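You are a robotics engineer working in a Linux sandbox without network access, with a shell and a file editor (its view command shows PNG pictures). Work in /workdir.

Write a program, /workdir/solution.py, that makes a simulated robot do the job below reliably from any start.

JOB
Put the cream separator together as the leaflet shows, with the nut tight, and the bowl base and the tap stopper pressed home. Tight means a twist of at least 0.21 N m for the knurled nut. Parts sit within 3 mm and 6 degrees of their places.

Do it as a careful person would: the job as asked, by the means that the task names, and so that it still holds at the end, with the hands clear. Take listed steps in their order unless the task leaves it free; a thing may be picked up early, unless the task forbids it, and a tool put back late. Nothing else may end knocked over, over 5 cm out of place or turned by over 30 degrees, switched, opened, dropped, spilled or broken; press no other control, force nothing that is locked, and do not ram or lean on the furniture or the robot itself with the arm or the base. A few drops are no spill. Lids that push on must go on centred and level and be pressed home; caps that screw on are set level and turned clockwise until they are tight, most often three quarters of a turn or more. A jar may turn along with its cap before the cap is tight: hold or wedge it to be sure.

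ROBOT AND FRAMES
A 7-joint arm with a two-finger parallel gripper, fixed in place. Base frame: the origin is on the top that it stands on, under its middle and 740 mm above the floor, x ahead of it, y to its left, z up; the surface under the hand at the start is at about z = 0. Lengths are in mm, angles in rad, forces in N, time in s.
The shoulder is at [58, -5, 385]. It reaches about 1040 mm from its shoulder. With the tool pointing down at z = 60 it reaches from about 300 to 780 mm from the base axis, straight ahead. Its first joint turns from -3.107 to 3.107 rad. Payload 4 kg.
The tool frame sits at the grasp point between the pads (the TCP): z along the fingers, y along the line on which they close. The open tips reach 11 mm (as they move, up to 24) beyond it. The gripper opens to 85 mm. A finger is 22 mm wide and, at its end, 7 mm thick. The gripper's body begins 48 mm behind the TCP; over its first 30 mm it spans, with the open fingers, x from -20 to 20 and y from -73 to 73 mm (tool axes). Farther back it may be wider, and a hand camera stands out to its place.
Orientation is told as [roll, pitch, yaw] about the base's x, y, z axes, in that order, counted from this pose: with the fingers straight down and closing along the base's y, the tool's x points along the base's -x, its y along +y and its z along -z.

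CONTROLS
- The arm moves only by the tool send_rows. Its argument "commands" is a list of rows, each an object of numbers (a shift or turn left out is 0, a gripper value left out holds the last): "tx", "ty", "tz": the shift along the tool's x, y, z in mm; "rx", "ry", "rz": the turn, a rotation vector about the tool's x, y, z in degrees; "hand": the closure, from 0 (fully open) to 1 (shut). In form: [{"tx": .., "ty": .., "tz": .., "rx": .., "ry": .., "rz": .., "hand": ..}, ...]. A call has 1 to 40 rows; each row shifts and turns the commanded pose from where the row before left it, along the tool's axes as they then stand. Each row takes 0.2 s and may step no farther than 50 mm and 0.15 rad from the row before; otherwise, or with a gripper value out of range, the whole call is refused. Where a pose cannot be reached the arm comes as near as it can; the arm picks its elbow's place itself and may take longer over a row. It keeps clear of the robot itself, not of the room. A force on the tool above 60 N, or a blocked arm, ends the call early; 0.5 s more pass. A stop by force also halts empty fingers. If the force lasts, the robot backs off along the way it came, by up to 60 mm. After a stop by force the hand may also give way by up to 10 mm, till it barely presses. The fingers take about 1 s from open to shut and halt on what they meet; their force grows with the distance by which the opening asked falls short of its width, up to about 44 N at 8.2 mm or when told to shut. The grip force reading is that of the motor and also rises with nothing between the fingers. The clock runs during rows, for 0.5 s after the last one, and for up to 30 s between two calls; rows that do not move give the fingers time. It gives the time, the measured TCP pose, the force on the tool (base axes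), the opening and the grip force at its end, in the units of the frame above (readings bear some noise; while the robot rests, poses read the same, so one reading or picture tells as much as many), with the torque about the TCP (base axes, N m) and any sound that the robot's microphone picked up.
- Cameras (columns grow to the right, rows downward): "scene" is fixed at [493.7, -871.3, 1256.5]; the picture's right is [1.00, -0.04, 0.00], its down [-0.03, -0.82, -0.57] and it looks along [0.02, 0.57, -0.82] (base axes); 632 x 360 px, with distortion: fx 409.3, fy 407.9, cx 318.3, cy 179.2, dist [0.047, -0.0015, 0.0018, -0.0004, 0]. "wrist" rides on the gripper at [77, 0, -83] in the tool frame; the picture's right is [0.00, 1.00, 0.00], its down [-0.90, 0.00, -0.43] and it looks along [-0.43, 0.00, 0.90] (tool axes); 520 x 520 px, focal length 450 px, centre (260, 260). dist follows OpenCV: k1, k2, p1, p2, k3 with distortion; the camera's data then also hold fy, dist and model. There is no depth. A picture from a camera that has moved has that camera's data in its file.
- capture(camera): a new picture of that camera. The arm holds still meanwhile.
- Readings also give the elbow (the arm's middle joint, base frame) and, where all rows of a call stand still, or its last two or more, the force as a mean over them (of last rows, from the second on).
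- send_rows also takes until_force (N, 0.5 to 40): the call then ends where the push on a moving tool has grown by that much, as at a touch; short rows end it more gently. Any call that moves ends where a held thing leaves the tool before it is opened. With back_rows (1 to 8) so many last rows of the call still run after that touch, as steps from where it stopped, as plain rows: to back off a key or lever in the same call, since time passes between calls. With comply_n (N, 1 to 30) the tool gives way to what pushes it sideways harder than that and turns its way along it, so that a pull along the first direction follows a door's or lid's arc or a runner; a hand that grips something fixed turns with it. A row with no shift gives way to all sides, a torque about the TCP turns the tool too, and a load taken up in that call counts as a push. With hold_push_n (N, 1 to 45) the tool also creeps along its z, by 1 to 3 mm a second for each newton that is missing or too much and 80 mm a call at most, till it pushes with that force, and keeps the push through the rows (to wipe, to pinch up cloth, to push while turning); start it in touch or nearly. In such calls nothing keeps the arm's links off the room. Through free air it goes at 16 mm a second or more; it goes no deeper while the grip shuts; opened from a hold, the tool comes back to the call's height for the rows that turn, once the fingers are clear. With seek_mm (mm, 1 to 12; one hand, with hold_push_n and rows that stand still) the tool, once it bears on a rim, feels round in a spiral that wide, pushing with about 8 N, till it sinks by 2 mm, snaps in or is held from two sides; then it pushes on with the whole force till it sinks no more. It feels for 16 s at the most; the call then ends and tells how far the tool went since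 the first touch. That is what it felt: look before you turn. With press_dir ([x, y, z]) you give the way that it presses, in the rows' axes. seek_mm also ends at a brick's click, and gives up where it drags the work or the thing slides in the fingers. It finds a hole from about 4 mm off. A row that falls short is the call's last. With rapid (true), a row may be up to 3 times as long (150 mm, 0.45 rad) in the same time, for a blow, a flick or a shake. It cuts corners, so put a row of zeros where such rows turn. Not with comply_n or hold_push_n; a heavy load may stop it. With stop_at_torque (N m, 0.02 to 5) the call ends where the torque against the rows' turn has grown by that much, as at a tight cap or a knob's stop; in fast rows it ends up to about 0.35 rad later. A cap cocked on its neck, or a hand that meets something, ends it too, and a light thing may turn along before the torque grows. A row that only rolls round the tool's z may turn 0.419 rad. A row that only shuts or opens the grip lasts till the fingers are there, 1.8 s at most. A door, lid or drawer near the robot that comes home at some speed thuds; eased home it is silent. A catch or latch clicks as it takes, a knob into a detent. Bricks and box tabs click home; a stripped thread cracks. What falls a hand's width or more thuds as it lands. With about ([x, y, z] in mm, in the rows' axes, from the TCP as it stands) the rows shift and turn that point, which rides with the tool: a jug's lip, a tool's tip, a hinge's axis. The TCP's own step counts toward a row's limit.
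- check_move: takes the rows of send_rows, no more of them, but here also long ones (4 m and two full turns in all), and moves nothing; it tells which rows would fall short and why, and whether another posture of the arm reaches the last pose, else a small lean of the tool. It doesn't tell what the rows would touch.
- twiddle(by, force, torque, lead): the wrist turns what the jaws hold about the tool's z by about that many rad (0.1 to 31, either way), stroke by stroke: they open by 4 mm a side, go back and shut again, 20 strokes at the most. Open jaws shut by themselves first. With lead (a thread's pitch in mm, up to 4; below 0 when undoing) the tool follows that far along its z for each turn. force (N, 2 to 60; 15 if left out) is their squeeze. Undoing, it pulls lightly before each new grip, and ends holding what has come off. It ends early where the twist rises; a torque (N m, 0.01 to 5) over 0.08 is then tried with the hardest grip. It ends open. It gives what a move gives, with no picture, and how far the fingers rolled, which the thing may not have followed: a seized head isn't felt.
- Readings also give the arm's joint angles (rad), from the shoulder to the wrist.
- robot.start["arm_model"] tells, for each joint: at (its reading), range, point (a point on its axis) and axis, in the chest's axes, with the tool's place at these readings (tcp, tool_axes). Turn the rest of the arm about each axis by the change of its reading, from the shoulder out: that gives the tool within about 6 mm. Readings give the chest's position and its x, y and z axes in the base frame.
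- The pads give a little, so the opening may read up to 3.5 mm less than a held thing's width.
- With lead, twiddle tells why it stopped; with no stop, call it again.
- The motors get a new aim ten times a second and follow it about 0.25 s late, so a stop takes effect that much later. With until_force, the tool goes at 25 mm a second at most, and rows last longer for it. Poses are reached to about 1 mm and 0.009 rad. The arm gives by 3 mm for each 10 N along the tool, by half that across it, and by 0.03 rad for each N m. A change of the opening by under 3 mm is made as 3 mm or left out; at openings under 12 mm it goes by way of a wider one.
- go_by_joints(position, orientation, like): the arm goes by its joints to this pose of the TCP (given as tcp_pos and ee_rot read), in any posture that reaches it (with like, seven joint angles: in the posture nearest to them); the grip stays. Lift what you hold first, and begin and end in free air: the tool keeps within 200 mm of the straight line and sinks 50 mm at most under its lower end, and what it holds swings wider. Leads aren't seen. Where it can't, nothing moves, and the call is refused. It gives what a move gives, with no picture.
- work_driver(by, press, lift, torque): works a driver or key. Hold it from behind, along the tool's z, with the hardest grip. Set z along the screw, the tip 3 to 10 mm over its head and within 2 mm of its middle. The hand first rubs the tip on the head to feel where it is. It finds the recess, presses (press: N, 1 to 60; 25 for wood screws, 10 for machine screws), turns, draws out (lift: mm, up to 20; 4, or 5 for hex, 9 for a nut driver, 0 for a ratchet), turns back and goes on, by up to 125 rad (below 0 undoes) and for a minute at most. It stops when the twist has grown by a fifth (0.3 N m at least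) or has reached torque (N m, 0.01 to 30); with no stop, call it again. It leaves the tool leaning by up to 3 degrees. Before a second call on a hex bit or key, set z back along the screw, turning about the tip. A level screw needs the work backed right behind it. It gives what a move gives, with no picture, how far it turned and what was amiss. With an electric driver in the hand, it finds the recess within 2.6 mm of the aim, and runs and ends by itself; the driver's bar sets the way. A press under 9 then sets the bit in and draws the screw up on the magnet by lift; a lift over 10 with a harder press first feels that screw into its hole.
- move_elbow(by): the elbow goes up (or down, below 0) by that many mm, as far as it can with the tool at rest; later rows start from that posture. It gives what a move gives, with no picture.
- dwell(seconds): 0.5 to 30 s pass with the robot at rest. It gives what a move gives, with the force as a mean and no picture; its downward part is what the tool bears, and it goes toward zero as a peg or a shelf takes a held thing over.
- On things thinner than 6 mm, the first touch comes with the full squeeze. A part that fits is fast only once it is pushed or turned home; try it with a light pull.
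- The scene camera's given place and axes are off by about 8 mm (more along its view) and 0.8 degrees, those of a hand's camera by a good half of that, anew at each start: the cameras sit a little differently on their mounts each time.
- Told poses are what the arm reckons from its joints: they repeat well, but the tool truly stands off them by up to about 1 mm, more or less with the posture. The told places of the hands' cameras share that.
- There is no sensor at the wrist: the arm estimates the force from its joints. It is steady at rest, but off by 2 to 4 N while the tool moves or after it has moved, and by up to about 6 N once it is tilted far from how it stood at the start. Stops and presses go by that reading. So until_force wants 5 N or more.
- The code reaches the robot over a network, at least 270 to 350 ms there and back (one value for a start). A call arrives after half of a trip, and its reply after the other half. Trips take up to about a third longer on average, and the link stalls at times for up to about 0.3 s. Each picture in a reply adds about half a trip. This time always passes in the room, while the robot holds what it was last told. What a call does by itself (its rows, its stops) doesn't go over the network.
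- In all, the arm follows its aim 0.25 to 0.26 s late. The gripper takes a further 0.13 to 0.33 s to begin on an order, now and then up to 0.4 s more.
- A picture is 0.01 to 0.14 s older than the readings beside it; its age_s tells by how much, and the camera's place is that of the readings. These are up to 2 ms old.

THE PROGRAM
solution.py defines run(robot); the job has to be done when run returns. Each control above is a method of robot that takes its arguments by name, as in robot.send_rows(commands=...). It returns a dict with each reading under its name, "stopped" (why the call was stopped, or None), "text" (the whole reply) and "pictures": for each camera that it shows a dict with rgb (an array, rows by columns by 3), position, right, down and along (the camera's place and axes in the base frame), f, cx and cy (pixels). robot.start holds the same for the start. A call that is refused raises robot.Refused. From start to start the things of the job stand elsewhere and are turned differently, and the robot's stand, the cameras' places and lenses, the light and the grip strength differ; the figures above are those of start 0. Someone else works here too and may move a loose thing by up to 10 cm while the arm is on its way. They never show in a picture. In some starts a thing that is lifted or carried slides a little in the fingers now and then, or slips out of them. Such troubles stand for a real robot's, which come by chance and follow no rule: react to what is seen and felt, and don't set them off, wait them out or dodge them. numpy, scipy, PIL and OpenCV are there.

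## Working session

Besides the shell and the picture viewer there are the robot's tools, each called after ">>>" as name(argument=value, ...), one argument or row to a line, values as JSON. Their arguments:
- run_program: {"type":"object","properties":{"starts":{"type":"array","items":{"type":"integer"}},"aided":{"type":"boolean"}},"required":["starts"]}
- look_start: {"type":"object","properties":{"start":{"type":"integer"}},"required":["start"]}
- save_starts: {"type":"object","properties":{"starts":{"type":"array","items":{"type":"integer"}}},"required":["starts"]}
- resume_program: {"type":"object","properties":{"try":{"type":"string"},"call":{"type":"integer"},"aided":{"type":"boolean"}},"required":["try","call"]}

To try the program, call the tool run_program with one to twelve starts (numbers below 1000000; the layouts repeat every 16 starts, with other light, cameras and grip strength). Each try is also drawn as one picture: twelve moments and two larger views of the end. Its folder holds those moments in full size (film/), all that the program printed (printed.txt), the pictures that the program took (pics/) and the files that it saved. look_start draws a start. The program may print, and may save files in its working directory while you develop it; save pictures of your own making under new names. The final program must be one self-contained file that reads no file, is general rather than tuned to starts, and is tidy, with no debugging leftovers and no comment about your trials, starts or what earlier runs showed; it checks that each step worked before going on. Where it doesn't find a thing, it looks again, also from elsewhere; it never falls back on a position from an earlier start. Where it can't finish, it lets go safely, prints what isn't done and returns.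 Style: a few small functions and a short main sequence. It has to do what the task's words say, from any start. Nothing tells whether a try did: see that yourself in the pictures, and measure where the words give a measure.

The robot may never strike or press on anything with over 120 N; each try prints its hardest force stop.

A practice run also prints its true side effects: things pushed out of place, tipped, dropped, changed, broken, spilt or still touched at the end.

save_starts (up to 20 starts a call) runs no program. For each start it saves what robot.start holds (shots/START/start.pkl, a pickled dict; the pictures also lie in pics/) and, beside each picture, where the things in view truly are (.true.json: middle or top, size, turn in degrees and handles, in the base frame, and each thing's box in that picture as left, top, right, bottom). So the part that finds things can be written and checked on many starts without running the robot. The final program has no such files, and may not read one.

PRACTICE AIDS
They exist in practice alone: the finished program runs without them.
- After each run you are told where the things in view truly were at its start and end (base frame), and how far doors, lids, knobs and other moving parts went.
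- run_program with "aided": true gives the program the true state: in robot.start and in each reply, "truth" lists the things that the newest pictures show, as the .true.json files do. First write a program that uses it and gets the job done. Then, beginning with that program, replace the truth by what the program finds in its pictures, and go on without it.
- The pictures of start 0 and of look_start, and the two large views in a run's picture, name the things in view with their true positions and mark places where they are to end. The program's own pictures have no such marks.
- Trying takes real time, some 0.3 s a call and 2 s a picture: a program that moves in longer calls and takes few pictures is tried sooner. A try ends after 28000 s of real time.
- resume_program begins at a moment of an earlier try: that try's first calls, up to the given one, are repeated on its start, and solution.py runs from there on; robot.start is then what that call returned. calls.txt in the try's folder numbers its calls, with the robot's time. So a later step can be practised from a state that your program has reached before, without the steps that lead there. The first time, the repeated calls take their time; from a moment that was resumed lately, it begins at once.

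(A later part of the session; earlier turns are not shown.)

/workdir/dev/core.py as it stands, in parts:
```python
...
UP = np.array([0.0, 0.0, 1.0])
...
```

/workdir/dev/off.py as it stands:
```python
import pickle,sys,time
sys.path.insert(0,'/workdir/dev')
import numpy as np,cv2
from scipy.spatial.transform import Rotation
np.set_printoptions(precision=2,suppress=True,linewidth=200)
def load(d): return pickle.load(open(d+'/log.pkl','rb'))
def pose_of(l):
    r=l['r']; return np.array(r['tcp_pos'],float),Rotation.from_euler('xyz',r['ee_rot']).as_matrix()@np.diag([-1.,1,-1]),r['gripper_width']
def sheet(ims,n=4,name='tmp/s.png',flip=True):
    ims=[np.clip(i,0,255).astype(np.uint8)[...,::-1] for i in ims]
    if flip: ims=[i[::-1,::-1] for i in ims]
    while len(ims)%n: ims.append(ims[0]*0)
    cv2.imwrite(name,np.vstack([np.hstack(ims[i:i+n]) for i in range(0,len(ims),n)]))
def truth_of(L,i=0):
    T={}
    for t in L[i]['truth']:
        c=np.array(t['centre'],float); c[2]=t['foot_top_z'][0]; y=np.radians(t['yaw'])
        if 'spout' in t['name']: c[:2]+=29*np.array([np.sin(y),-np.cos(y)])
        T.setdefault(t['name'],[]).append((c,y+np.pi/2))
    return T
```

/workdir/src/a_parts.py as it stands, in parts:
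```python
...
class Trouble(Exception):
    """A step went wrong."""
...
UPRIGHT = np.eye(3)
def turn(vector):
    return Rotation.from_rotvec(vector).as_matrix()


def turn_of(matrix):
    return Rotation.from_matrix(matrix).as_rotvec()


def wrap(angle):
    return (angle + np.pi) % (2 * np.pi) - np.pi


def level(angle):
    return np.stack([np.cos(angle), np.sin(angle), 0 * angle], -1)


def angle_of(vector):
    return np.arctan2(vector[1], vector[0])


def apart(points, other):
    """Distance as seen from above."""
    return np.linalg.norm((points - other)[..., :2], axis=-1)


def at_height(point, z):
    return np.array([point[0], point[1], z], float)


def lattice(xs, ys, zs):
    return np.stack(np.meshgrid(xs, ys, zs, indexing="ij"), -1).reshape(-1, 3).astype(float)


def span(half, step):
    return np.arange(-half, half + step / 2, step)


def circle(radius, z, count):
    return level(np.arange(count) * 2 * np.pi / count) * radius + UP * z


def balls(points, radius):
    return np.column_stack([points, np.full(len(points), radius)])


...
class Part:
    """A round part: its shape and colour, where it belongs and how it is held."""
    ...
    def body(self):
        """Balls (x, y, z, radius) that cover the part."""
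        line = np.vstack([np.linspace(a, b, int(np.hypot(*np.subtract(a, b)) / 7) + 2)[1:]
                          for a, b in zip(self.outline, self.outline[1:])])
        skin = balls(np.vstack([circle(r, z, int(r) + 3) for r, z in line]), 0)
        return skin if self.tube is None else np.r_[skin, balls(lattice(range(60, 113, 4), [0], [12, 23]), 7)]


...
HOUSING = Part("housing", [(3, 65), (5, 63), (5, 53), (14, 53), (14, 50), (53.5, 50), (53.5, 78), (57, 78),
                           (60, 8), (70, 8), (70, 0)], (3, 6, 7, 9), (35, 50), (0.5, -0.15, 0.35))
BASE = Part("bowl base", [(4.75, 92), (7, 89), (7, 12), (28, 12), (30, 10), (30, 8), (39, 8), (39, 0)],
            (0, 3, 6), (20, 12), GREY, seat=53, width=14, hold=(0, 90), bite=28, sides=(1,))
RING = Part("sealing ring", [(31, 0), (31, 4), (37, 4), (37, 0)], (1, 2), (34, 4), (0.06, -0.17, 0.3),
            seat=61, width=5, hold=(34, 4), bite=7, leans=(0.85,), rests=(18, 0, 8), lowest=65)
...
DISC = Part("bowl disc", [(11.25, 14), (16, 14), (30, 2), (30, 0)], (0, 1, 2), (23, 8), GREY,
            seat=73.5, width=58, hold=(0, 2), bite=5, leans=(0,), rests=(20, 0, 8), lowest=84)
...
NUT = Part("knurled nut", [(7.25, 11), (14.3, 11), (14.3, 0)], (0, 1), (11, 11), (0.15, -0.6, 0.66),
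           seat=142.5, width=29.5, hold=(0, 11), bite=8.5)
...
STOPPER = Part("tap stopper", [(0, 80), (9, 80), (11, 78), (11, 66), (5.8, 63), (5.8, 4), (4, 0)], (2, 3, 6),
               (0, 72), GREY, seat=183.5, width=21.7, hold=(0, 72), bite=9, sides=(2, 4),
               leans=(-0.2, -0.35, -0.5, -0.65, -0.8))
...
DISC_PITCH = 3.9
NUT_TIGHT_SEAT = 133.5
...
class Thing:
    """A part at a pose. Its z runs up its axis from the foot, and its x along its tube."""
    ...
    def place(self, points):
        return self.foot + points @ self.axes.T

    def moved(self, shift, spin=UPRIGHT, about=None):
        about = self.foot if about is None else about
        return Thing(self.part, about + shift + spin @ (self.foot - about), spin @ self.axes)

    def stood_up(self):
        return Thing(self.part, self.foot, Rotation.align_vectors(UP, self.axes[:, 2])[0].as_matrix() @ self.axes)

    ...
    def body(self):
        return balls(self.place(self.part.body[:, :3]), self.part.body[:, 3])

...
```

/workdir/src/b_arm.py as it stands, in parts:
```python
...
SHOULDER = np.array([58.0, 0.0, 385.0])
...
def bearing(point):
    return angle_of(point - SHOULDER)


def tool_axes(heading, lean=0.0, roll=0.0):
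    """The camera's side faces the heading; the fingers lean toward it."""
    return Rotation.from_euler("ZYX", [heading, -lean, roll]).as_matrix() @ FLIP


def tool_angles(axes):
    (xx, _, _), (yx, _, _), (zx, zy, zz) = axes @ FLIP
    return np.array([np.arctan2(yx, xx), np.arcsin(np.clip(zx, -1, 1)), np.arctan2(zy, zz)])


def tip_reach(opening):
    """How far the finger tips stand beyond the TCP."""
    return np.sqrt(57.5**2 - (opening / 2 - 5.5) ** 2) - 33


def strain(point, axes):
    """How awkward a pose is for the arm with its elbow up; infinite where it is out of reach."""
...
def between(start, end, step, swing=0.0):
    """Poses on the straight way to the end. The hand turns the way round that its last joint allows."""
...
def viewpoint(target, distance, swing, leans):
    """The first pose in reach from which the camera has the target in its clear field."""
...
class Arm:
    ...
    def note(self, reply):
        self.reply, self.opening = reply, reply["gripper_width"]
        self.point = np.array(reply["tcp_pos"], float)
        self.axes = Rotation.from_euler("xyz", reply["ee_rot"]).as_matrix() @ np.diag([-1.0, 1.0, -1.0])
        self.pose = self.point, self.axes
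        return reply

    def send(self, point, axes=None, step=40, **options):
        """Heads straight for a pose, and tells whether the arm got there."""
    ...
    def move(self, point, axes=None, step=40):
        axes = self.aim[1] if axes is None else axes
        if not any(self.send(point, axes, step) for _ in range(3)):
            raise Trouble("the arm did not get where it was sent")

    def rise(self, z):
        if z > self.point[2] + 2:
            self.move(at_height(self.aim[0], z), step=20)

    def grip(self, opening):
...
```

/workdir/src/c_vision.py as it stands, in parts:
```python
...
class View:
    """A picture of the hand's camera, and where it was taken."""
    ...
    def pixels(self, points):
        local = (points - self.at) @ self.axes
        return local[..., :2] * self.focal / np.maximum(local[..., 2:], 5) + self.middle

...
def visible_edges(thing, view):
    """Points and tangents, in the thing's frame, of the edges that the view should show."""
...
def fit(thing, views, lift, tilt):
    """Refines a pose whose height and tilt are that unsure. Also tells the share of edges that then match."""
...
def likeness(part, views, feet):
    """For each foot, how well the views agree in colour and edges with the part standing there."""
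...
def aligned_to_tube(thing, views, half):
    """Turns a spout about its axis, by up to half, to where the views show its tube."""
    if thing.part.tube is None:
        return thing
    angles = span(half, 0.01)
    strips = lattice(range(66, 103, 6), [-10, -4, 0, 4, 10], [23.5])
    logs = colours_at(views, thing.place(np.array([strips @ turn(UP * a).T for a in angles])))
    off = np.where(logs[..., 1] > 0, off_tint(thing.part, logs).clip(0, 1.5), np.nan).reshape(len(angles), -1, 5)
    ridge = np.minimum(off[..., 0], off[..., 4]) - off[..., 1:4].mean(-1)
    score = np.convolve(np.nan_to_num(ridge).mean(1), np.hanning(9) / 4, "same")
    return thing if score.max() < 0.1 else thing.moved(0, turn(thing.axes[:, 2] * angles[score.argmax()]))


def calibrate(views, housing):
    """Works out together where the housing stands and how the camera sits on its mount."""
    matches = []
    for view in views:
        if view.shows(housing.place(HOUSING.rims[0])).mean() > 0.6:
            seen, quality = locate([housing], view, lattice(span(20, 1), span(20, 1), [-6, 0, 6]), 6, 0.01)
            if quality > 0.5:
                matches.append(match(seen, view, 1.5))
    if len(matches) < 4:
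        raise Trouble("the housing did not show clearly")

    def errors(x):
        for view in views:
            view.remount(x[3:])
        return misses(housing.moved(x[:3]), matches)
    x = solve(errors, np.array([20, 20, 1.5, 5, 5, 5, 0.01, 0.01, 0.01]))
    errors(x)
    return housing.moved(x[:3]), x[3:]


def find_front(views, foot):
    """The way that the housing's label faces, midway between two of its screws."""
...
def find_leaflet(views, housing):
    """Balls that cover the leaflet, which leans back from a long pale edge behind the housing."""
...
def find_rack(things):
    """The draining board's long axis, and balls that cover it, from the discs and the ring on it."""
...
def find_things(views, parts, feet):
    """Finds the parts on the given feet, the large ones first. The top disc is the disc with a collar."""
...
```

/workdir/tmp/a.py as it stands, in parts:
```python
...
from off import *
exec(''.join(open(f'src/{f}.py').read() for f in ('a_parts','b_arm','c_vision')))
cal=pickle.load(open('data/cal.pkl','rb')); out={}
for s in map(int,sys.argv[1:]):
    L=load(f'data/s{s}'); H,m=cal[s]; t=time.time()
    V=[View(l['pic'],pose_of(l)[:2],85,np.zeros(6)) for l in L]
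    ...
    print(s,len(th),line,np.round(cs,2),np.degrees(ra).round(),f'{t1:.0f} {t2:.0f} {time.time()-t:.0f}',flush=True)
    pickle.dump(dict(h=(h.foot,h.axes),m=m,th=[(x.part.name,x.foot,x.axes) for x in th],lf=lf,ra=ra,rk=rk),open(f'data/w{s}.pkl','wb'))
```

```bash
cd /workdir; python3 - <<'E'
s=open('src/c_vision.py').read()
old=s[s.index("    off = np.where(logs[..., 1] > 0, off_tint"):s.index("def calibrate")]
new='''    hue = np.array(thing.part.tint[:2]) / np.hypot(*thing.part.tint[:2])
    depth = np.where(logs[..., 1] > 0, (logs[..., ::2] - logs[..., 1:2]) @ hue, np.nan).reshape(len(angles), -1, 5)
    ridge = (depth[..., 1:4].mean(-1) - depth[..., ::4].max(-1)).clip(-0.2, 0.4)
    score = np.convolve(np.nan_to_num(ridge).mean(1), np.hanning(9) / 4, "same")
    return thing if score.max() < 0.07 else thing.moved(0, turn(thing.axes[:, 2] * angles[score.argmax()]))


'''
open('src/c_vision.py','w').write(s.replace(old,new))
E
cat > tmp/b.py <<'E'
import sys; sys.path.insert(0,'dev')
from off import *
src=''.join(open(f'src/{f}.py').read() for f in ('a_parts','b_arm','c_vision')).replace("    return thing if score.max() < 0.07","    print('(%.2f)'%score.max(),end='')\n    return thing if score.max() < 0.07")
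exec(src)
ims=[]
for s in range(16):
    L=load(f'data/s{s}'); W=pickle.load(open(f'data/w{s}.pkl','rb')); T=truth_of(L)
    V=[View(l['pic'],pose_of(l)[:2],85,W['m']) for l in L[:12]]
    for n,f,a in W['th']:
        if 'spout' in n:
            x=aligned_to_tube(Thing(MILK_SPOUT if 'milk' in n else CREAM_SPOUT,f,UPRIGHT),V,3.3); print(np.degrees(wrap(angle_of(x.axes[:,0])-T[n][0][1])).round(1),end=' ')
        if 'stopper' in n:
            x=Thing(STOPPER,f,a); v=max(V,key=lambda v:len(visible_edges(x,v)[0])-np.linalg.norm(v.pixels(x.foot)-[260,200])/20)
            im=cv2.resize(np.exp(v.logs),None,fx=3,fy=3,interpolation=cv2.INTER_CUBIC).clip(0,255).astype(np.uint8)
            for p in v.pixels(x.place(visible_edges(x,v)[0])): cv2.circle(im,tuple((p*3+1).astype(int).tolist()),1,(0,255,0),-1)
            for p in v.pixels(W['rk'][-58:,:3]): cv2.circle(im,tuple((p*3+1).astype(int).tolist()),2,(255,0,255),-1)
            c=(v.pixels(x.place(UP*40))*3).astype(int); im=np.pad(im,((200,200),(200,200),(0,0))); ims.append(im[c[1]:c[1]+400,c[0]:c[0]+400])
    lf=(W['lf'][:,:3]-W['h'][0])@W['h'][1]; print(s,lf[0].round(),lf[-26].round())
sheet(ims,4)
E
python3 tmp/b.py
```

```text
(0.22)-0.2 (0.39)-0.1 0 [-183. -270.    0.] [-183.  170.    0.]
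(0.22)-1.1 (0.40)-0.2 1 [-180. -207.    0.] [-220.  231.    0.]
(0.23)0.7 (0.39)-0.3 2 [-183. -170.    0.] [-183.  270.    0.]
(0.21)-0.2 (0.40)0.9 3 [-206. -208.    0.] [-179.  231.    0.]
(0.22)-0.7 (0.39)0.8 4 [-185. -256.    0.] [-199.  184.    0.]
(0.24)-0.6 (0.39)-0.4 5 [-129. -126.    0.] [-181.  311.    0.]
(0.27)1.0 (0.40)0.8 6 [-239. -256.    0.] [-212.  183.    0.]
(0.25)0.0 (0.40)0.1 7 [-175. -221.    0.] [-201.  218.    0.]
(0.23)-0.2 (0.37)-1.0 8 [-133. -162.    0.] [-107.  277.    0.]
(0.23)-0.8 (0.39)0.6 9 [-198. -250.    0.] [-198.  190.    0.]
(0.25)0.3 (0.39)-0.4 10 [-202. -216.    0.] [-215.  224.    0.]
(0.24)0.1 (0.39)-0.4 11 [-218. -260.    0.] [-218.  180.    0.]
(0.27)0.3 (0.40)0.2 12 [-202. -228.    0.] [-176.  211.    0.]
(0.24)-0.1 (0.38)-0.4 13 [-215. -278.    0.] [-189.  162.    0.]
(0.23)-0.1 (0.39)-0.6 14 [-171. -111.    0.] [-224.  326.    0.]
(0.26)-0.2 (0.40)-0.3 15 [-200. -266.    0.] [-213.  174.    0.]
```

View /workdir/tmp/s.png

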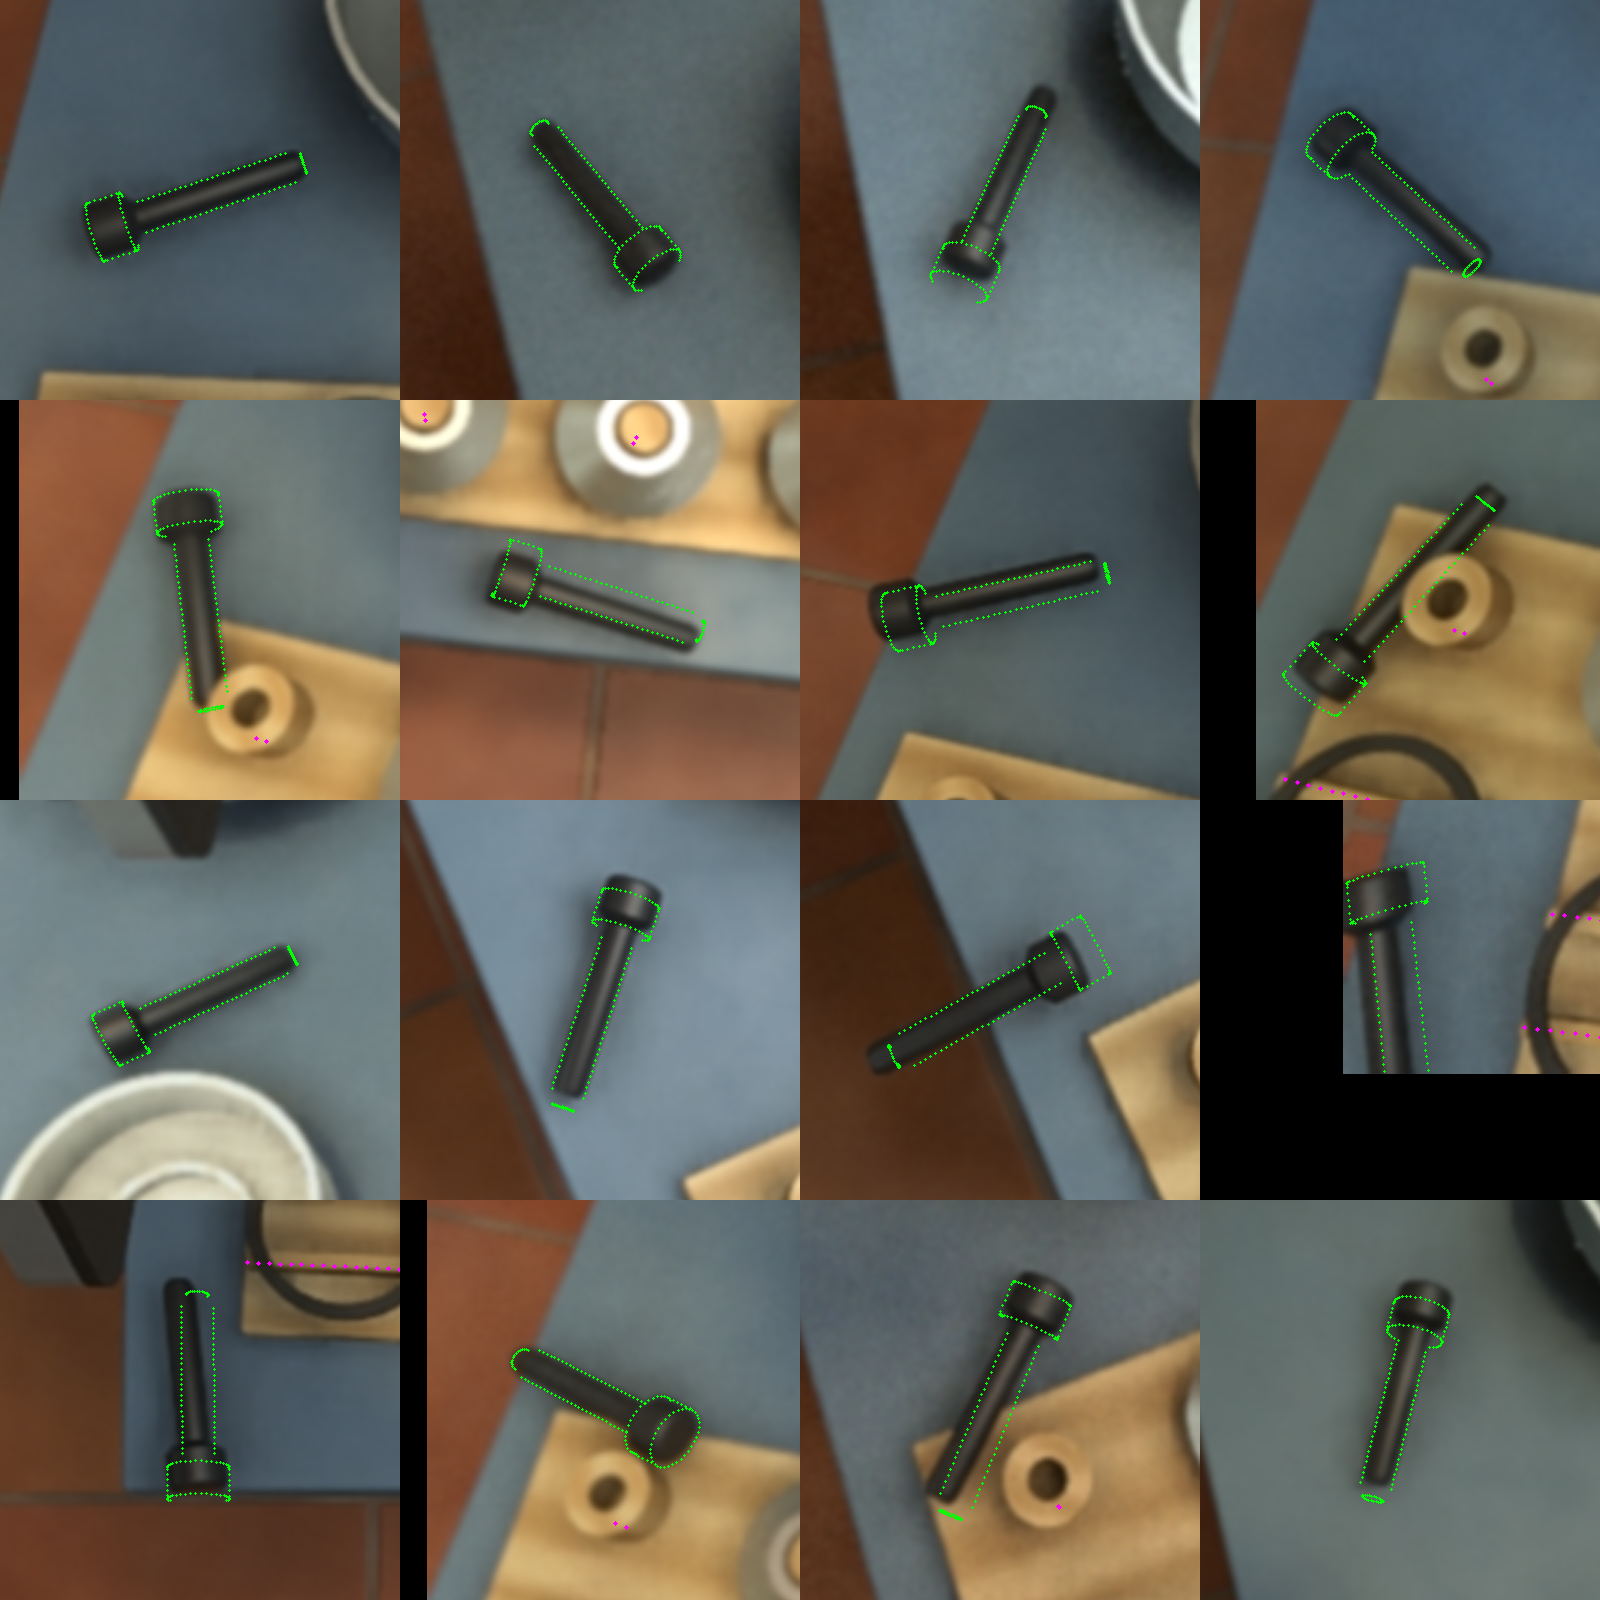

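```bash
cd /workdir; cat > tmp/b.py <<'E'
import sys; sys.path.insert(0,'dev')
from off import *
exec(''.join(open(f'src/{f}.py').read() for f in ('a_parts','b_arm','c_vision')))
S=Part('s',[(6.5,30),(14,30),(14,8)],(0,1),(10,30),(0.2,-.5,1))
for s in (1,2,4,8,10,13):
    L=load(f'data/s{s}'); W=pickle.load(open(f'data/w{s}.pkl','rb'))
    V=[View(l['pic'],pose_of(l)[:2],85,W['m']) for l in L[:12]]
    D=np.array([f for n,f,a in W['th'] if 'disc' in n]); mid=D.mean(0)*[1,1,0]; R=turn(UP*W['ra']); ring=[f for n,f,a in W['th'] if 'ring' in n][0]
    sg=np.sign(((ring-mid)@R)[1])
    G=mid+(lattice(np.arange(170,220,1.),np.arange(-60,-20,1.)*sg,[0]))@R.T
    sc=likeness(S,V,G); x,q=fit(Thing(S,G[sc.argmax()],UPRIGHT),V,3,1e-4)
    print(s,(x.foot-mid)@R,round(q,2),(ring-mid)@R, ((D-mid)@R)[:3,:2].ravel())
E
python3 tmp/b.py
cat > src/d_job.py <<'E'
# Planning grasps

SPARE_OPENING = 11


def hand_boxes(opening):
    """Lower and upper corners of boxes that cover one half of the hand, in the tool frame."""
    inner, tip = opening / 2, tip_reach(opening)
    return np.array([[(-11, inner, tip - 14), (11, inner + 9, tip)],
                     [(-11, inner, tip - 38), (11, inner + 14, tip - 14)],
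                     [(-18, inner, tip - 52), (18, inner + 26, tip - 38)],
                     [(-20, -73, -78), (20, 73, -48)],
                     [(-45, -50, -320), (45, 50, -78)],
                     [(58, -20, -105), (97, 20, -66)],
                     [(-68, -48, -170), (84, 48, -112)]])


def crowding(point, axes, opening, obstacles):
    """Grows as the hand comes close to the obstacles, which are balls."""
    local = (obstacles[:, :3] - point) @ axes
    near = (abs(local[:, :2]) < 125).all(1) & (local[:, 2] < 55)
    local, radii = local[near], obstacles[near, 3]
    local[:, 1] = abs(local[:, 1])
    low, high = hand_boxes(opening).transpose(1, 0, 2)[:, :, None]
    outside = np.maximum(low - local, local - high)
    gaps = (np.linalg.norm(outside.clip(0), axis=-1) + outside.max(-1).clip(None, 0)).min(0) - radii
    return np.exp(-gaps.clip(-3) / 2.5).sum() * 0.5


def pinch(thing, heading, lean, side):
    """The hand's pose that has the pinched surface in the middle of what the pads cover."""
    part, axes, top = thing.part, tool_axes(heading, lean), thing.grip_point
    bite = min(part.bite, top[2] - 1)
    cos, tan = np.cos(lean), max(abs(np.tan(lean)), 1e-6)
    middle = (min(22 * cos, bite / tan) - bite * tan) / 2 - 11 * cos
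    tips = top + side * part.hold[0] * axes[:, 1] - np.sign(lean) * middle * level(heading)
    return tips + UP * (11 * cos * tan - bite) - axes[:, 2] * tip_reach(part.width), axes


def carrying(pose, thing, goal):
    """The hand's pose that brings a thing, held at the given pose, to the goal."""
    spin = goal.axes @ thing.axes.T
    return goal.foot + spin @ (pose[0] - thing.foot), spin @ pose[1]


@dataclass
class Plan:
    cost: float
    thing: Thing
    grasp: tuple    # heading, lean and side
    goal: Thing


# The job

SURVEY_SPOTS = [(-90, -400), (170, -430), (170, -150), (-90, -130), (-90, 150), (170, 130), (150, 400), (-90, 420)]
HOUSING_VIEWS = [(0, 0, 170), (-1.1, 0.4, 230), (-2.2, 0, 150), (0, -0.3, 250), (1.1, 0.4, 170), (2.2, 0, 230)]
PARTS_TOP = 95


class Job:
    def __init__(self, robot):
        self.robot, self.arm = robot, Arm(robot)
        self.mount = np.zeros(6)
        self.todo, self.loose, self.stack = list(LEAFLET_ORDER), [], []
        self.random = np.random.default_rng(0)

    # Looking

    def look(self):
        picture = self.robot.capture(camera="wrist")["pictures"]["wrist"]
        return View(picture, self.arm.pose, self.arm.opening, self.mount)

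    def look_down_on(self, target, distance=450, swing=0.0):
        pose = viewpoint(target, distance, swing, (0.3, 0.15, 0.45, 0, 0.6, -0.2, 0.75, -0.4))
        if pose is not None:
            self.arm.send(*pose)
        return self.look()

    def find_housing(self):
        self.arm.rise(400)
        self.arm.grip(85)
        for angle in (0, 0.7, -0.7, 1.4, -1.4, 2.1, -2.1, 0.35, -0.35, 1.05, -1.05):
            target = at_height(SHOULDER + 480 * level(angle), 0)
            view = self.look_down_on(target, 480)
            feet = target + lattice(span(280, 2), span(280, 2), [0])
            scores = likeness(HOUSING, [view], feet)
            if scores.max() > 0.22:
                break
        else:
            raise Trouble("the housing was not found")
        housing = Thing(HOUSING, feet[scores.argmax()], UPRIGHT)
        views = [view]
        for swing, lean, z in HOUSING_VIEWS:
            self.arm.send(at_height(housing.foot, z), tool_axes(bearing(housing.foot) + swing, lean))
            views.append(self.look())
        housing, self.mount = calibrate(views, housing)
        self.housing = housing.moved(0, turn(UP * find_front(views, housing.foot)))
        self.stack = [self.housing]
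        return views

    def take_stock(self):
        """Finds the housing, and around it the parts and what else stands in the way."""
        views = self.find_housing()
        around = self.look_around()
        self.housing, self.mount = calibrate(views + around, self.housing)
        self.housing = self.stack[0] = Thing(HOUSING, self.housing.foot, turn(UP * find_front(views + around, self.housing.foot)))
        self.find_loose(around)
        for _ in range(2):
            if len(self.loose) < len(self.todo):
                around = around + self.look_around(shift=70)
                self.find_loose(around)
        self.rack_heading, rack = find_rack(self.loose)
        self.fixtures = np.r_[rack, find_leaflet(around, self.housing)]
        self.free_spots = [t.foot for t in self.loose if t.part.radius > 38]

    def look_around(self, shift=0):
        self.go_home()
        spots = np.array(SURVEY_SPOTS) + self.random.uniform(-shift, shift, (len(SURVEY_SPOTS), 2))
        views = [self.look_down_on(self.housing.place(np.array([*spot, 0]))) for spot in spots]
        self.go_home()
        return views

    def find_loose(self, views):
        feet = self.housing.place(lattice(np.arange(-270, 320, 2.5), span(620, 2.5), [0])) * [1, 1, 0]
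        feet = feet[(apart(feet, SHOULDER) > 160) & (apart(feet, self.housing.foot) > 75)]
        self.loose = find_things(views, self.todo, feet)

    def sight(self, thing, half):
        """Looks at a loose thing, which should be within half of where it was."""
        view, lying = self.look(), thing.part.sides == STOPPER.sides
        guesses = [thing.moved(0, turn(UP * a), thing.grip_point) for a in (0, 0.05, -0.05, 0.1, -0.1)[:5 if lying else 1]]
        shifts = lattice(span(half, 1), span(half, 1), [-4, 0, 4] if lying else [0])
        seen, quality = locate(guesses, view, shifts, *((3, 0.05) if lying else (0.1, 1e-4)))
        if quality < 0.45:
            raise Trouble("it is not where it was")
        return aligned_to_tube(seen, [view], 0.4)

    def sight_held(self, thing):
        """Looks how a thing sits between the fingers, where it may have slid or tipped."""
        view, (point, axes) = self.look(), self.arm.pose
        pivot = point + axes[:, 2] * 15
        guesses = [thing.moved(0, turn(axes[:, 1] * a), pivot) for a in sorted(span(0.3, 0.05), key=abs)]
        shifts = lattice(span(8, 1), [-1, 0, 1], np.arange(-6, 13, 1.5)) @ axes.T
        seen, quality = locate(guesses, view, shifts, 2, 0.02)
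        return aligned_to_tube(seen, [view], 0.4) if quality > 0.4 else thing

    # Moving

    def ceiling(self, point):
        """The height of what may stand under the hand at this point."""
        top = max(PARTS_TOP, *(thing.foot[2] + thing.part.height for thing in self.stack))
        return top if apart(point, self.housing.foot) < 260 else PARTS_TOP

    def route(self, start, end, hang):
        """Poses from above the start to above the end, for a hand with that much hanging under its TCP."""
        poses = [(at_height(point, max(point[2], self.ceiling(point) + hang)), axes) for point, axes in (start, end)]
        low, high = sorted(poses, key=lambda pose: pose[0][2])
        for point, axes in between(low, high, 20):
            if self.ceiling(point) + hang > point[2] + 1:
                return [poses[0], (at_height(point, self.ceiling(point) + hang), axes), poses[1]]
        return poses

    def travel(self, point, axes, hang=45, step=40):
        above, *onward = self.route(self.arm.aim, (point, axes), hang)
        self.arm.rise(above[0][2])
        for pose in onward:
            self.arm.move(*pose, step)

    def go_home(self):
        self.travel(at_height(self.housing.foot, 370), tool_axes(bearing(self.housing.foot)))
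        self.arm.grip(85)

    def plan(self, things, goals, boldness=0.0):
        """Chooses among the ways to pinch one of the things and to bring it to one of its goals."""
        others = [t.body for t in self.loose + self.stack if apart(t.foot, things[0].foot) > 1e-6]
        stack = [t.body for t in self.stack if t.foot is not things[0].foot]
        tube = things[0].body[things[0].part.body[:, 3] > 0]
        obstacles = np.vstack([self.fixtures, tube, *others, *stack])
        at_start, at_end = (obstacles[apart(obstacles[:, :3], t.foot) < 330] for t in (things[0], goals(things[0])[0]))
        picks = []
        for thing in things:
            for grasp in self.grasps(thing):
                pose = pinch(thing, *grasp)
                cost = strain(*pose) + 2 * abs(grasp[1]) + boldness * self.random.random()
                if cost < np.inf:
                    picks.append((cost + crowding(*pose, thing.part.width + SPARE_OPENING, at_start), thing, grasp, pose))
        best, least = Plan(np.inf, None, None, None), np.inf
        for cost, thing, grasp, pose in sorted(picks, key=lambda pick: pick[0])[:80]:
            for goal in goals(thing):
                end = carrying(pose, thing, goal)
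                total = cost + strain(*end)
                if total < best.cost:
                    total += crowding(*end, thing.part.width + SPARE_OPENING, at_end)
                if total < best.cost and self.passable(pose, end, hang_of(thing, pose, goal, end)):
                    best = Plan(total, thing, grasp, goal)
        if best.thing is None:
            raise Trouble("it is out of reach")
        return best

    def grasps(self, thing):
        headings = self.rack_heading + np.radians(range(0, 360, 180 if thing.part is RING else 15))
        if thing.axes[2, 2] < 0.5:
            headings = angle_of(thing.axes[:, 2]) + np.array([0] if thing.part is STOPPER else [0, np.pi])
        sides = (1, -1) if thing.part.hold[0] else (1,)
        return [(heading, lean, side) for heading in headings for lean in thing.part.leans for side in sides]

    def passable(self, start, end, hang):
        route = self.route(start, end, hang)
        return all(strain(*pose) < np.inf for a, b in zip(route, route[1:]) for pose in [a, *between(a, b, 150)])

    def seats(self, thing):
        """The poses in the machine that will do for the thing."""
        part, upright = thing.part, thing.stood_up()
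        z = part.seat + DISC_PITCH * (part is DISC) * sum(t.part is DISC for t in self.stack)
        turns = np.radians(range(0, 360, 15))
        if part.tube is not None:
            turns = [angle_of(self.housing.axes[:, 0]) + part.tube - angle_of(upright.axes[:, 0])]
        return [Thing(part, self.housing.foot + UP * z, turn(UP * a) @ upright.axes) for a in turns]

    # Handling

    def pick(self, plan):
        """Takes hold of the thing, and tells where it then is."""
        arm, part = self.arm, plan.thing.part
        point, axes = pinch(plan.thing, *plan.grasp)
        self.travel(point + UP * 60, axes)
        arm.grip(part.width + SPARE_OPENING)
        thing = self.sight(plan.thing, 14)
        turned = turn_of(thing.axes @ plan.thing.axes.T)[2]
        point, axes = pinch(thing, plan.grasp[0] + turned, *plan.grasp[1:])
        arm.move(at_height(point, arm.aim[0][2]), axes)
        if not arm.send(point, step=10, until_force=8):
            if arm.point[2] > point[2] + 4:
                raise Trouble("the fingers met something on their way down")
            arm.move(arm.aim[0] + UP * 1.5)
        seen = self.sight(thing, 6)
        if apart(seen.grip_point, thing.grip_point) > 4:
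            raise Trouble("it has moved")
        arm.grip(part.width - 9)
        if abs(arm.opening - part.width) > 3:
            raise Trouble("the fingers missed it")
        arm.load = arm.opening
        return thing.moved(axes[:, 1] * ((arm.point - point) @ axes[:, 1]))

    def put(self, thing, goal):
        """Carries what the hand has just taken hold of to the goal, lowers it till it bears, and lets go."""
        arm, start = self.arm, self.arm.pose
        end = carrying(start, thing, goal)
        hang = hang_of(thing, start, goal, end)
        arm.move(arm.aim[0] + UP * 25, step=8)
        self.travel(*end, hang, step=30)
        above = arm.point[2]
        for nudge in [0 * UP, 0 * UP, *circle(2, 0, 5)]:
            spin = arm.axes @ start[1].T
            thing = self.sight_held(thing.moved(arm.point - start[0], spin, start[0]))
            start = arm.pose
            if self.lower(thing, goal.moved(nudge)):
                break
            arm.rise(above)
        else:
            raise Trouble("it would not go onto its seat")
        arm.grip(thing.part.width + SPARE_OPENING - 1)

    def lower(self, thing, goal):
        arm, part = self.arm, thing.part
        point, axes = carrying(arm.pose, thing, goal)
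        arm.move(at_height(point, arm.aim[0][2] + point[2] - arm.point[2] + thing.foot[2] - goal.foot[2]), axes)
        short = max(part.lowest - goal.foot[2], -5) if goal.foot[2] > 40 else -3
        arm.send(point + UP * short, step=10, until_force=7)
        return arm.point[2] < point[2] + max(short, 0) + 3.5

    def inspect(self, seat):
        """Looks how a part sits in the machine. Gives None where it is not there."""
        part = seat.part
        target, distance, swing = seat.foot + UP * part.height, 150 + 1.4 * part.radius, 0
        if part.tube is not None:
            target, distance = target + 30 * seat.axes[:, 0], 270
            swing = np.clip(wrap(angle_of(seat.axes[:, 0]) - bearing(target)), -2.2, 2.2)
        self.travel(*viewpoint(target, distance, swing, (0, 0.2, 0.4)))
        self.arm.grip(85)
        view = self.look()
        tilts = [0 * UP, *circle(0.07, 0, 6)]
        seen, quality = locate([seat.moved(0, turn(t)) for t in tilts], view,
                               lattice(span(6, 1), span(6, 1), np.arange(-2, 13, 2)), 2, 0.02)
        return aligned_to_tube(seen, [view], 1.5) if quality > 0.4 else None

    def press_home(self, thing):
        """Pushes on the top of a part with shut fingers till it clicks in."""
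        arm, top = self.arm, thing.foot[2] + thing.part.height + tip_reach(0)
        self.travel(at_height(thing.foot, top + 20), tool_axes(bearing(thing.foot)))
        arm.grip(0)
        arm.move(at_height(thing.foot, top + 8))
        arm.send(at_height(thing.foot, top - 20), step=5, until_force=40)
        if abs(arm.point[2] - top) > 3.5:
            raise Trouble("it did not go home")

    def tighten(self, nut):
        arm, axes = self.arm, tool_axes(bearing(nut.foot))
        for _ in range(8):
            point = at_height(self.housing.foot, nut.foot[2] + 2.5 + tip_reach(NUT.width))
            self.travel(point + UP * 20, axes)
            arm.grip(NUT.width + SPARE_OPENING)
            arm.send(point, step=10, until_force=8)
            reply = arm.note(self.robot.twiddle(by=16, force=20, torque=0.3, lead=1.5))
            arm.aim, arm.asked = arm.pose, None
            nut = self.inspect(nut.moved(UP * (arm.point[2] - point[2])))
            if nut is None:
                break
            if "torque asked for" in reply["text"] and nut.foot[2] < self.housing.foot[2] + NUT_TIGHT_SEAT + 2.5:
                return nut
        raise Trouble("it did not screw down tight")

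    def lay_ready(self, stopper):
        """Lays the stopper in the open, so that the hand can take it by its head and stand it up."""
        options = []
        for spot in self.free_spots:
            for angle in bearing(spot) + np.array([-0.8, 0, 0.8]):
                axes = turn(UP * angle) @ turn([0, np.pi / 2 - 0.09, 0])
                lying = Thing(STOPPER, at_height(spot, 4.3) - 40 * level(angle), axes)
                try:
                    options.append((self.plan([lying], self.seats).cost + strain(*pinch(lying, angle, 0, 1)), lying))
                except Trouble:
                    continue
        ready = min(options, key=lambda option: option[0])[1]
        spin = turn(UP * angle_of(ready.axes[:, 2])) @ turn([0, np.arccos(ready.axes[2, 2]) - np.arccos(stopper.axes[2, 2]), 0]) @ turn(-UP * angle_of(stopper.axes[:, 2]))
        holds = [replace(STOPPER, leans=(0, 0.2, -0.2))] + [
            replace(STOPPER, leans=(0, 0.2, -0.2), width=11.6, hold=(0, z), bite=5) for z in (50, 38, 26)]
        plan = self.plan([replace(stopper, part=part) for part in holds], lambda t: [Thing(t.part, ready.foot, spin @ t.axes)])
        self.put(self.pick(plan), plan.goal)
        stopper.foot, stopper.axes = plan.goal.foot, plan.goal.axes

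    def fit_in(self, thing, boldness):
        if thing.part is STOPPER and thing.axes[2, 2] < 0.5:
            self.lay_ready(thing)
        plan = self.plan([thing], self.seats, boldness)
        self.put(self.pick(plan), plan.goal)
        return plan.goal

    def install(self, part):
        for attempt in range(6):
            things = [thing for thing in self.loose if thing.part is part]
            if not things:
                self.find_loose(self.look_around(shift=20 * attempt))
                continue
            thing = min(things, key=lambda thing: apart(thing.foot, self.housing.foot))
            try:
                seat = self.fit_in(thing, attempt)
                self.loose.remove(thing)
                seen = self.inspect(seat)
                if seen is None:
                    raise Trouble("it is not in the machine")
                if not sits_well(seen, seat):
                    self.loose.append(seen)
                    continue
                if part in (BASE, STOPPER):
                    self.press_home(seat)
                self.stack.append(self.tighten(seen) if part is NUT else seat)
                self.todo.remove(part)
                return
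            except Trouble as trouble:
                print(f"{part.name}: {trouble}")
                self.let_go()
                self.loose = []
        raise Trouble(f"the {part.name} could not be put in")

    def let_go(self):
        self.arm.grip(self.arm.opening + SPARE_OPENING)
        self.go_home()


def hang_of(thing, start, goal, end):
    """How high the TCP has to pass over things, with the thing in the fingers."""
    return max(start[0][2] - thing.foot[2], end[0][2] - goal.foot[2], 25) + 20


def sits_well(thing, seat):
    tilt, twist = np.arccos(min(1, thing.axes[2, 2])), turn_of(thing.axes @ seat.axes.T)[2]
    return apart(thing.foot, seat.foot) < 2.7 and abs(thing.foot[2] - seat.foot[2]) < 3 and max(tilt, abs(twist)) < 0.07


def run(robot):
    job = Job(robot)
    try:
        job.take_stock()
        for part in LEAFLET_ORDER:
            job.install(part)
        job.go_home()
    except Trouble as trouble:
        print(f"Stopped because {trouble}. Not done: {', '.join(part.name for part in job.todo)}.")
E
cat > dev/hook.py <<'E'


# ---------------- development hook
import pickle, time, sys, traceback
np.set_printoptions(precision=1, suppress=True, linewidth=200)
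LOG = []; OUT = open('dev.txt', 'w'); T0 = time.time()
def dbg(*a):
    print(*a, file=OUT, flush=True)
def _desc(t):
    return None if t is None else f"{t.foot} tilt {np.degrees(t.axes[:2,2])} yaw {np.degrees(angle_of(t.axes[:,0])):.1f}"
class Spy:
    def __init__(s, r): s.r = r; s.start = r.start; s.Refused = r.Refused; s.n = 0; s.truth = None; s.clock = 0
    def __getattr__(s, k):
        def f(**kw):
            r = getattr(s.r, k)(**kw); s.n += 1; s.clock = r.get('clock', s.clock)
            if k == 'capture':
                s.truth = r.get('truth'); s.pic = r['pictures']['wrist']
            elif r.get('stopped') or r.get('heard') or k != 'send_rows':
                dbg(f"    #{s.n} {k} {[(a,b) for a,b in kw.items() if a!='commands']} p={r['tcp_pos']} F={r['ft_force']} w={r['gripper_width']} heard={r.get('heard')} {r.get('fingers rolled','')} {str(r.get('stopped'))[:170]}")
            return r
        return f
_look = Job.look
def look(s):
    v = _look(s); who = sys._getframe(1).f_code.co_name
    pic = dict(s.robot.pic)
    LOG.append(dict(name=who + ' ' + (s.todo[0].name if s.todo else ''), pic=pic, r={k: v for k, v in s.arm.reply.items() if k not in ('pictures', 'text')}, truth=s.robot.truth, mount=s.mount, call=s.robot.n))
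    return v
Job.look = look
_locate = locate
def locate(guesses, view, shifts, lift, tilt):
    t, q = _locate(guesses, view, shifts, lift, tilt); who = sys._getframe(1).f_code.co_name; g = guesses[0]
    if who != 'calibrate':
        tr = ''
        c = t.place(UP * t.part.height / 2) + (t.axes[:, 0] * 29 if t.part.tube else 0)
        T = [x for x in (SPY.truth or []) if x['name'] == t.part.name]
        if T:
            x = min(T, key=lambda x: np.linalg.norm(c - x['centre'])); tr = f"err {c - x['centre']} truetilt {x['tilt']}"
        A = JOB.arm.axes
        dbg(f"  [{len(LOG)-1}] #{SPY.n} {who} q={q:.2f} d={t.grip_point - g.grip_point} dtool={(t.grip_point - g.grip_point) @ A} dturn={np.degrees(turn_of(t.axes @ g.axes.T))} foot={t.foot} {tr}")
        LOG[-1].update(part=t.part.name, guess=(g.foot, g.axes), seen=(t.foot, t.axes), q=q)
    return t, q
def _wrap(name, show):
    f = getattr(Job, name)
    def g(s, *a, **k):
        r = f(s, *a, **k); m = show(s, r, *a)
        if m: dbg(m)
        return r
    setattr(Job, name, g)
_wrap('pick', lambda s, r, p: f"  picked cost={p.cost:.1f} swing={wrap(p.grasp[0]-bearing(p.thing.foot)):.2f} lean={p.grasp[1]} side={p.grasp[2]} hold={p.thing.part.hold} w={s.arm.opening} j={s.arm.reply['joint angles']}")
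_wrap('lower', lambda s, r, t, g: f"  lowered ok={r} swing={wrap(tool_angles(s.arm.axes)[0]-bearing(s.arm.point)):.2f} lean={tool_angles(s.arm.axes)[1]:.2f} dz={s.arm.point[2]-carrying(pose_last(), t, g)[0][2]:.1f} F={s.arm.reply['ft_force']}")
_wrap('inspect', lambda s, r, seat: r and f"  inspected off={r.foot-seat.foot} turn={np.degrees(turn_of(r.axes@seat.axes.T))}")
_wrap('find_loose', lambda s, r, v: f"loose {len(s.loose)}/{len(s.todo)} " + ' '.join(f"{t.part.name[-6:]}{t.foot.round().astype(int)}" for t in s.loose))
_wrap('take_stock', lambda s, r: f"housing {s.housing.foot} front {np.degrees(angle_of(s.housing.axes[:,0])):.0f} mount {s.mount*[1,1,1,1e3,1e3,1e3]}")
def pose_last():
    r = LOG[-1]['r']; return np.array(r['tcp_pos']), Rotation.from_euler("xyz", r["ee_rot"]).as_matrix() @ np.diag([-1.0, 1.0, -1.0])
_install = Job.install
def install(s, part):
    dbg(f"== {part.name} #{SPY.n} t={SPY.clock} real={time.time()-T0:.0f} cpu={time.process_time():.0f}")
    STATES[SPY.n] = pickle.dumps({k: _pack(v) for k, v in s.__dict__.items() if k not in ('robot', 'arm')})
    return _install(s, part)
Job.install = install
STATES = {}
def _pack(v):
    if isinstance(v, Thing): return ('T', v.part.name, v.foot, v.axes)
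    if isinstance(v, Part): return ('P', v.name)
    if isinstance(v, list): return [_pack(x) for x in v]
    return v
def _unpack(v):
    P = {p.name: p for p in LEAFLET_ORDER + [HOUSING]}
    if isinstance(v, tuple) and v and isinstance(v[0], str): return Thing(P[v[1]], v[2], v[3]) if v[0] == 'T' else P[v[1]]
    if isinstance(v, list): return [_unpack(x) for x in v]
    return v
_init = Job.__init__
def init(s, r):
    global JOB; JOB = s; _init(s, r)
Job.__init__ = init
_print = print
def print(*a, **k):
    _print(*a, **k)
    if 'file' not in k: _print('!!', *a, file=OUT, flush=True)
_run = run
RESUME = None
def run(robot):
    global SPY, LEAFLET_ORDER
    SPY = Spy(robot)
    if RESUME:
        state = {k: _unpack(v) for k, v in pickle.loads(RESUME).items()}
        def take_stock(s): s.__dict__.update(state)
        Job.take_stock = take_stock
        LEAFLET_ORDER = list(state['todo'])
    try:
        _run(SPY)
    finally:
        dbg(f"end #{SPY.n} t={SPY.clock} real={time.time()-T0:.0f} cpu={time.process_time():.0f}")
        for l in LOG: l['pic']['rgb'] = cv2.imencode('.png', l['pic']['rgb'])[1]
        pickle.dump(LOG, open('log.pkl', 'wb')); pickle.dump(STATES, open('states.pkl', 'wb'))
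E
cat > dev/build.sh <<'E'
cd /workdir
cat src/a_parts.py src/b_arm.py src/c_vision.py src/d_job.py > solution.py
[ "$1" = final ] && exit
cat dev/hook.py >> solution.py
if [ -n "$1" ]; then python3 - "$1" "$2" >> solution.py <<'P'
import sys,pickle,glob
S=pickle.load(open(glob.glob(f'runs/{sys.argv[1]}*/states.pkl')[0],'rb'))
print('RESUME =',repr(S[int(sys.argv[2])]))
P
fi
E
python3 - <<'E'
s=open('/workdir/dev/off.py').read()
s=s.replace("def load(d): return pickle.load(open(d+'/log.pkl','rb'))","""def load(d):
    L=pickle.load(open(d+'/log.pkl','rb'))
    for l in L:
        if l['pic']['rgb'].ndim<3: l['pic']['rgb']=cv2.imdecode(l['pic']['rgb'],1)
    return L""")
open('/workdir/dev/off.py','w').write(s)
E
bash dev/build.sh; python3 -c "import solution"; rm -f dev.txt
```

```text
1 [195.03 -45.98   0.54] 0.84 [194.71  32.8   17.95] [  39.12   38.09  -39.04  -38.04 -117.39  -37.91]
2 [194.92 -45.94   0.24] 0.87 [194.67  32.99  17.91] [-116.9    38.    116.94   38.01   38.98  -38.01]
4 [194.72 -45.58   1.22] 0.89 [194.38  33.26  17.97] [ -38.78  -37.98   38.67   37.95 -116.88   37.95]
8 [194.7  -45.63   0.48] 0.86 [194.07  33.1   17.96] [  38.69   37.87 -116.76  -38.08  -38.82  -37.99]
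10 [195.08 -45.96   1.1 ] 0.89 [195.    32.9   17.96] [ 39.01  38.11 117.12  38.1  -39.03  38.01]
13 [194.75 -45.84   1.37] 0.88 [194.64  33.15  17.97] [ 38.79  38.02 -38.83 -38.03  39.   -38.01]
```

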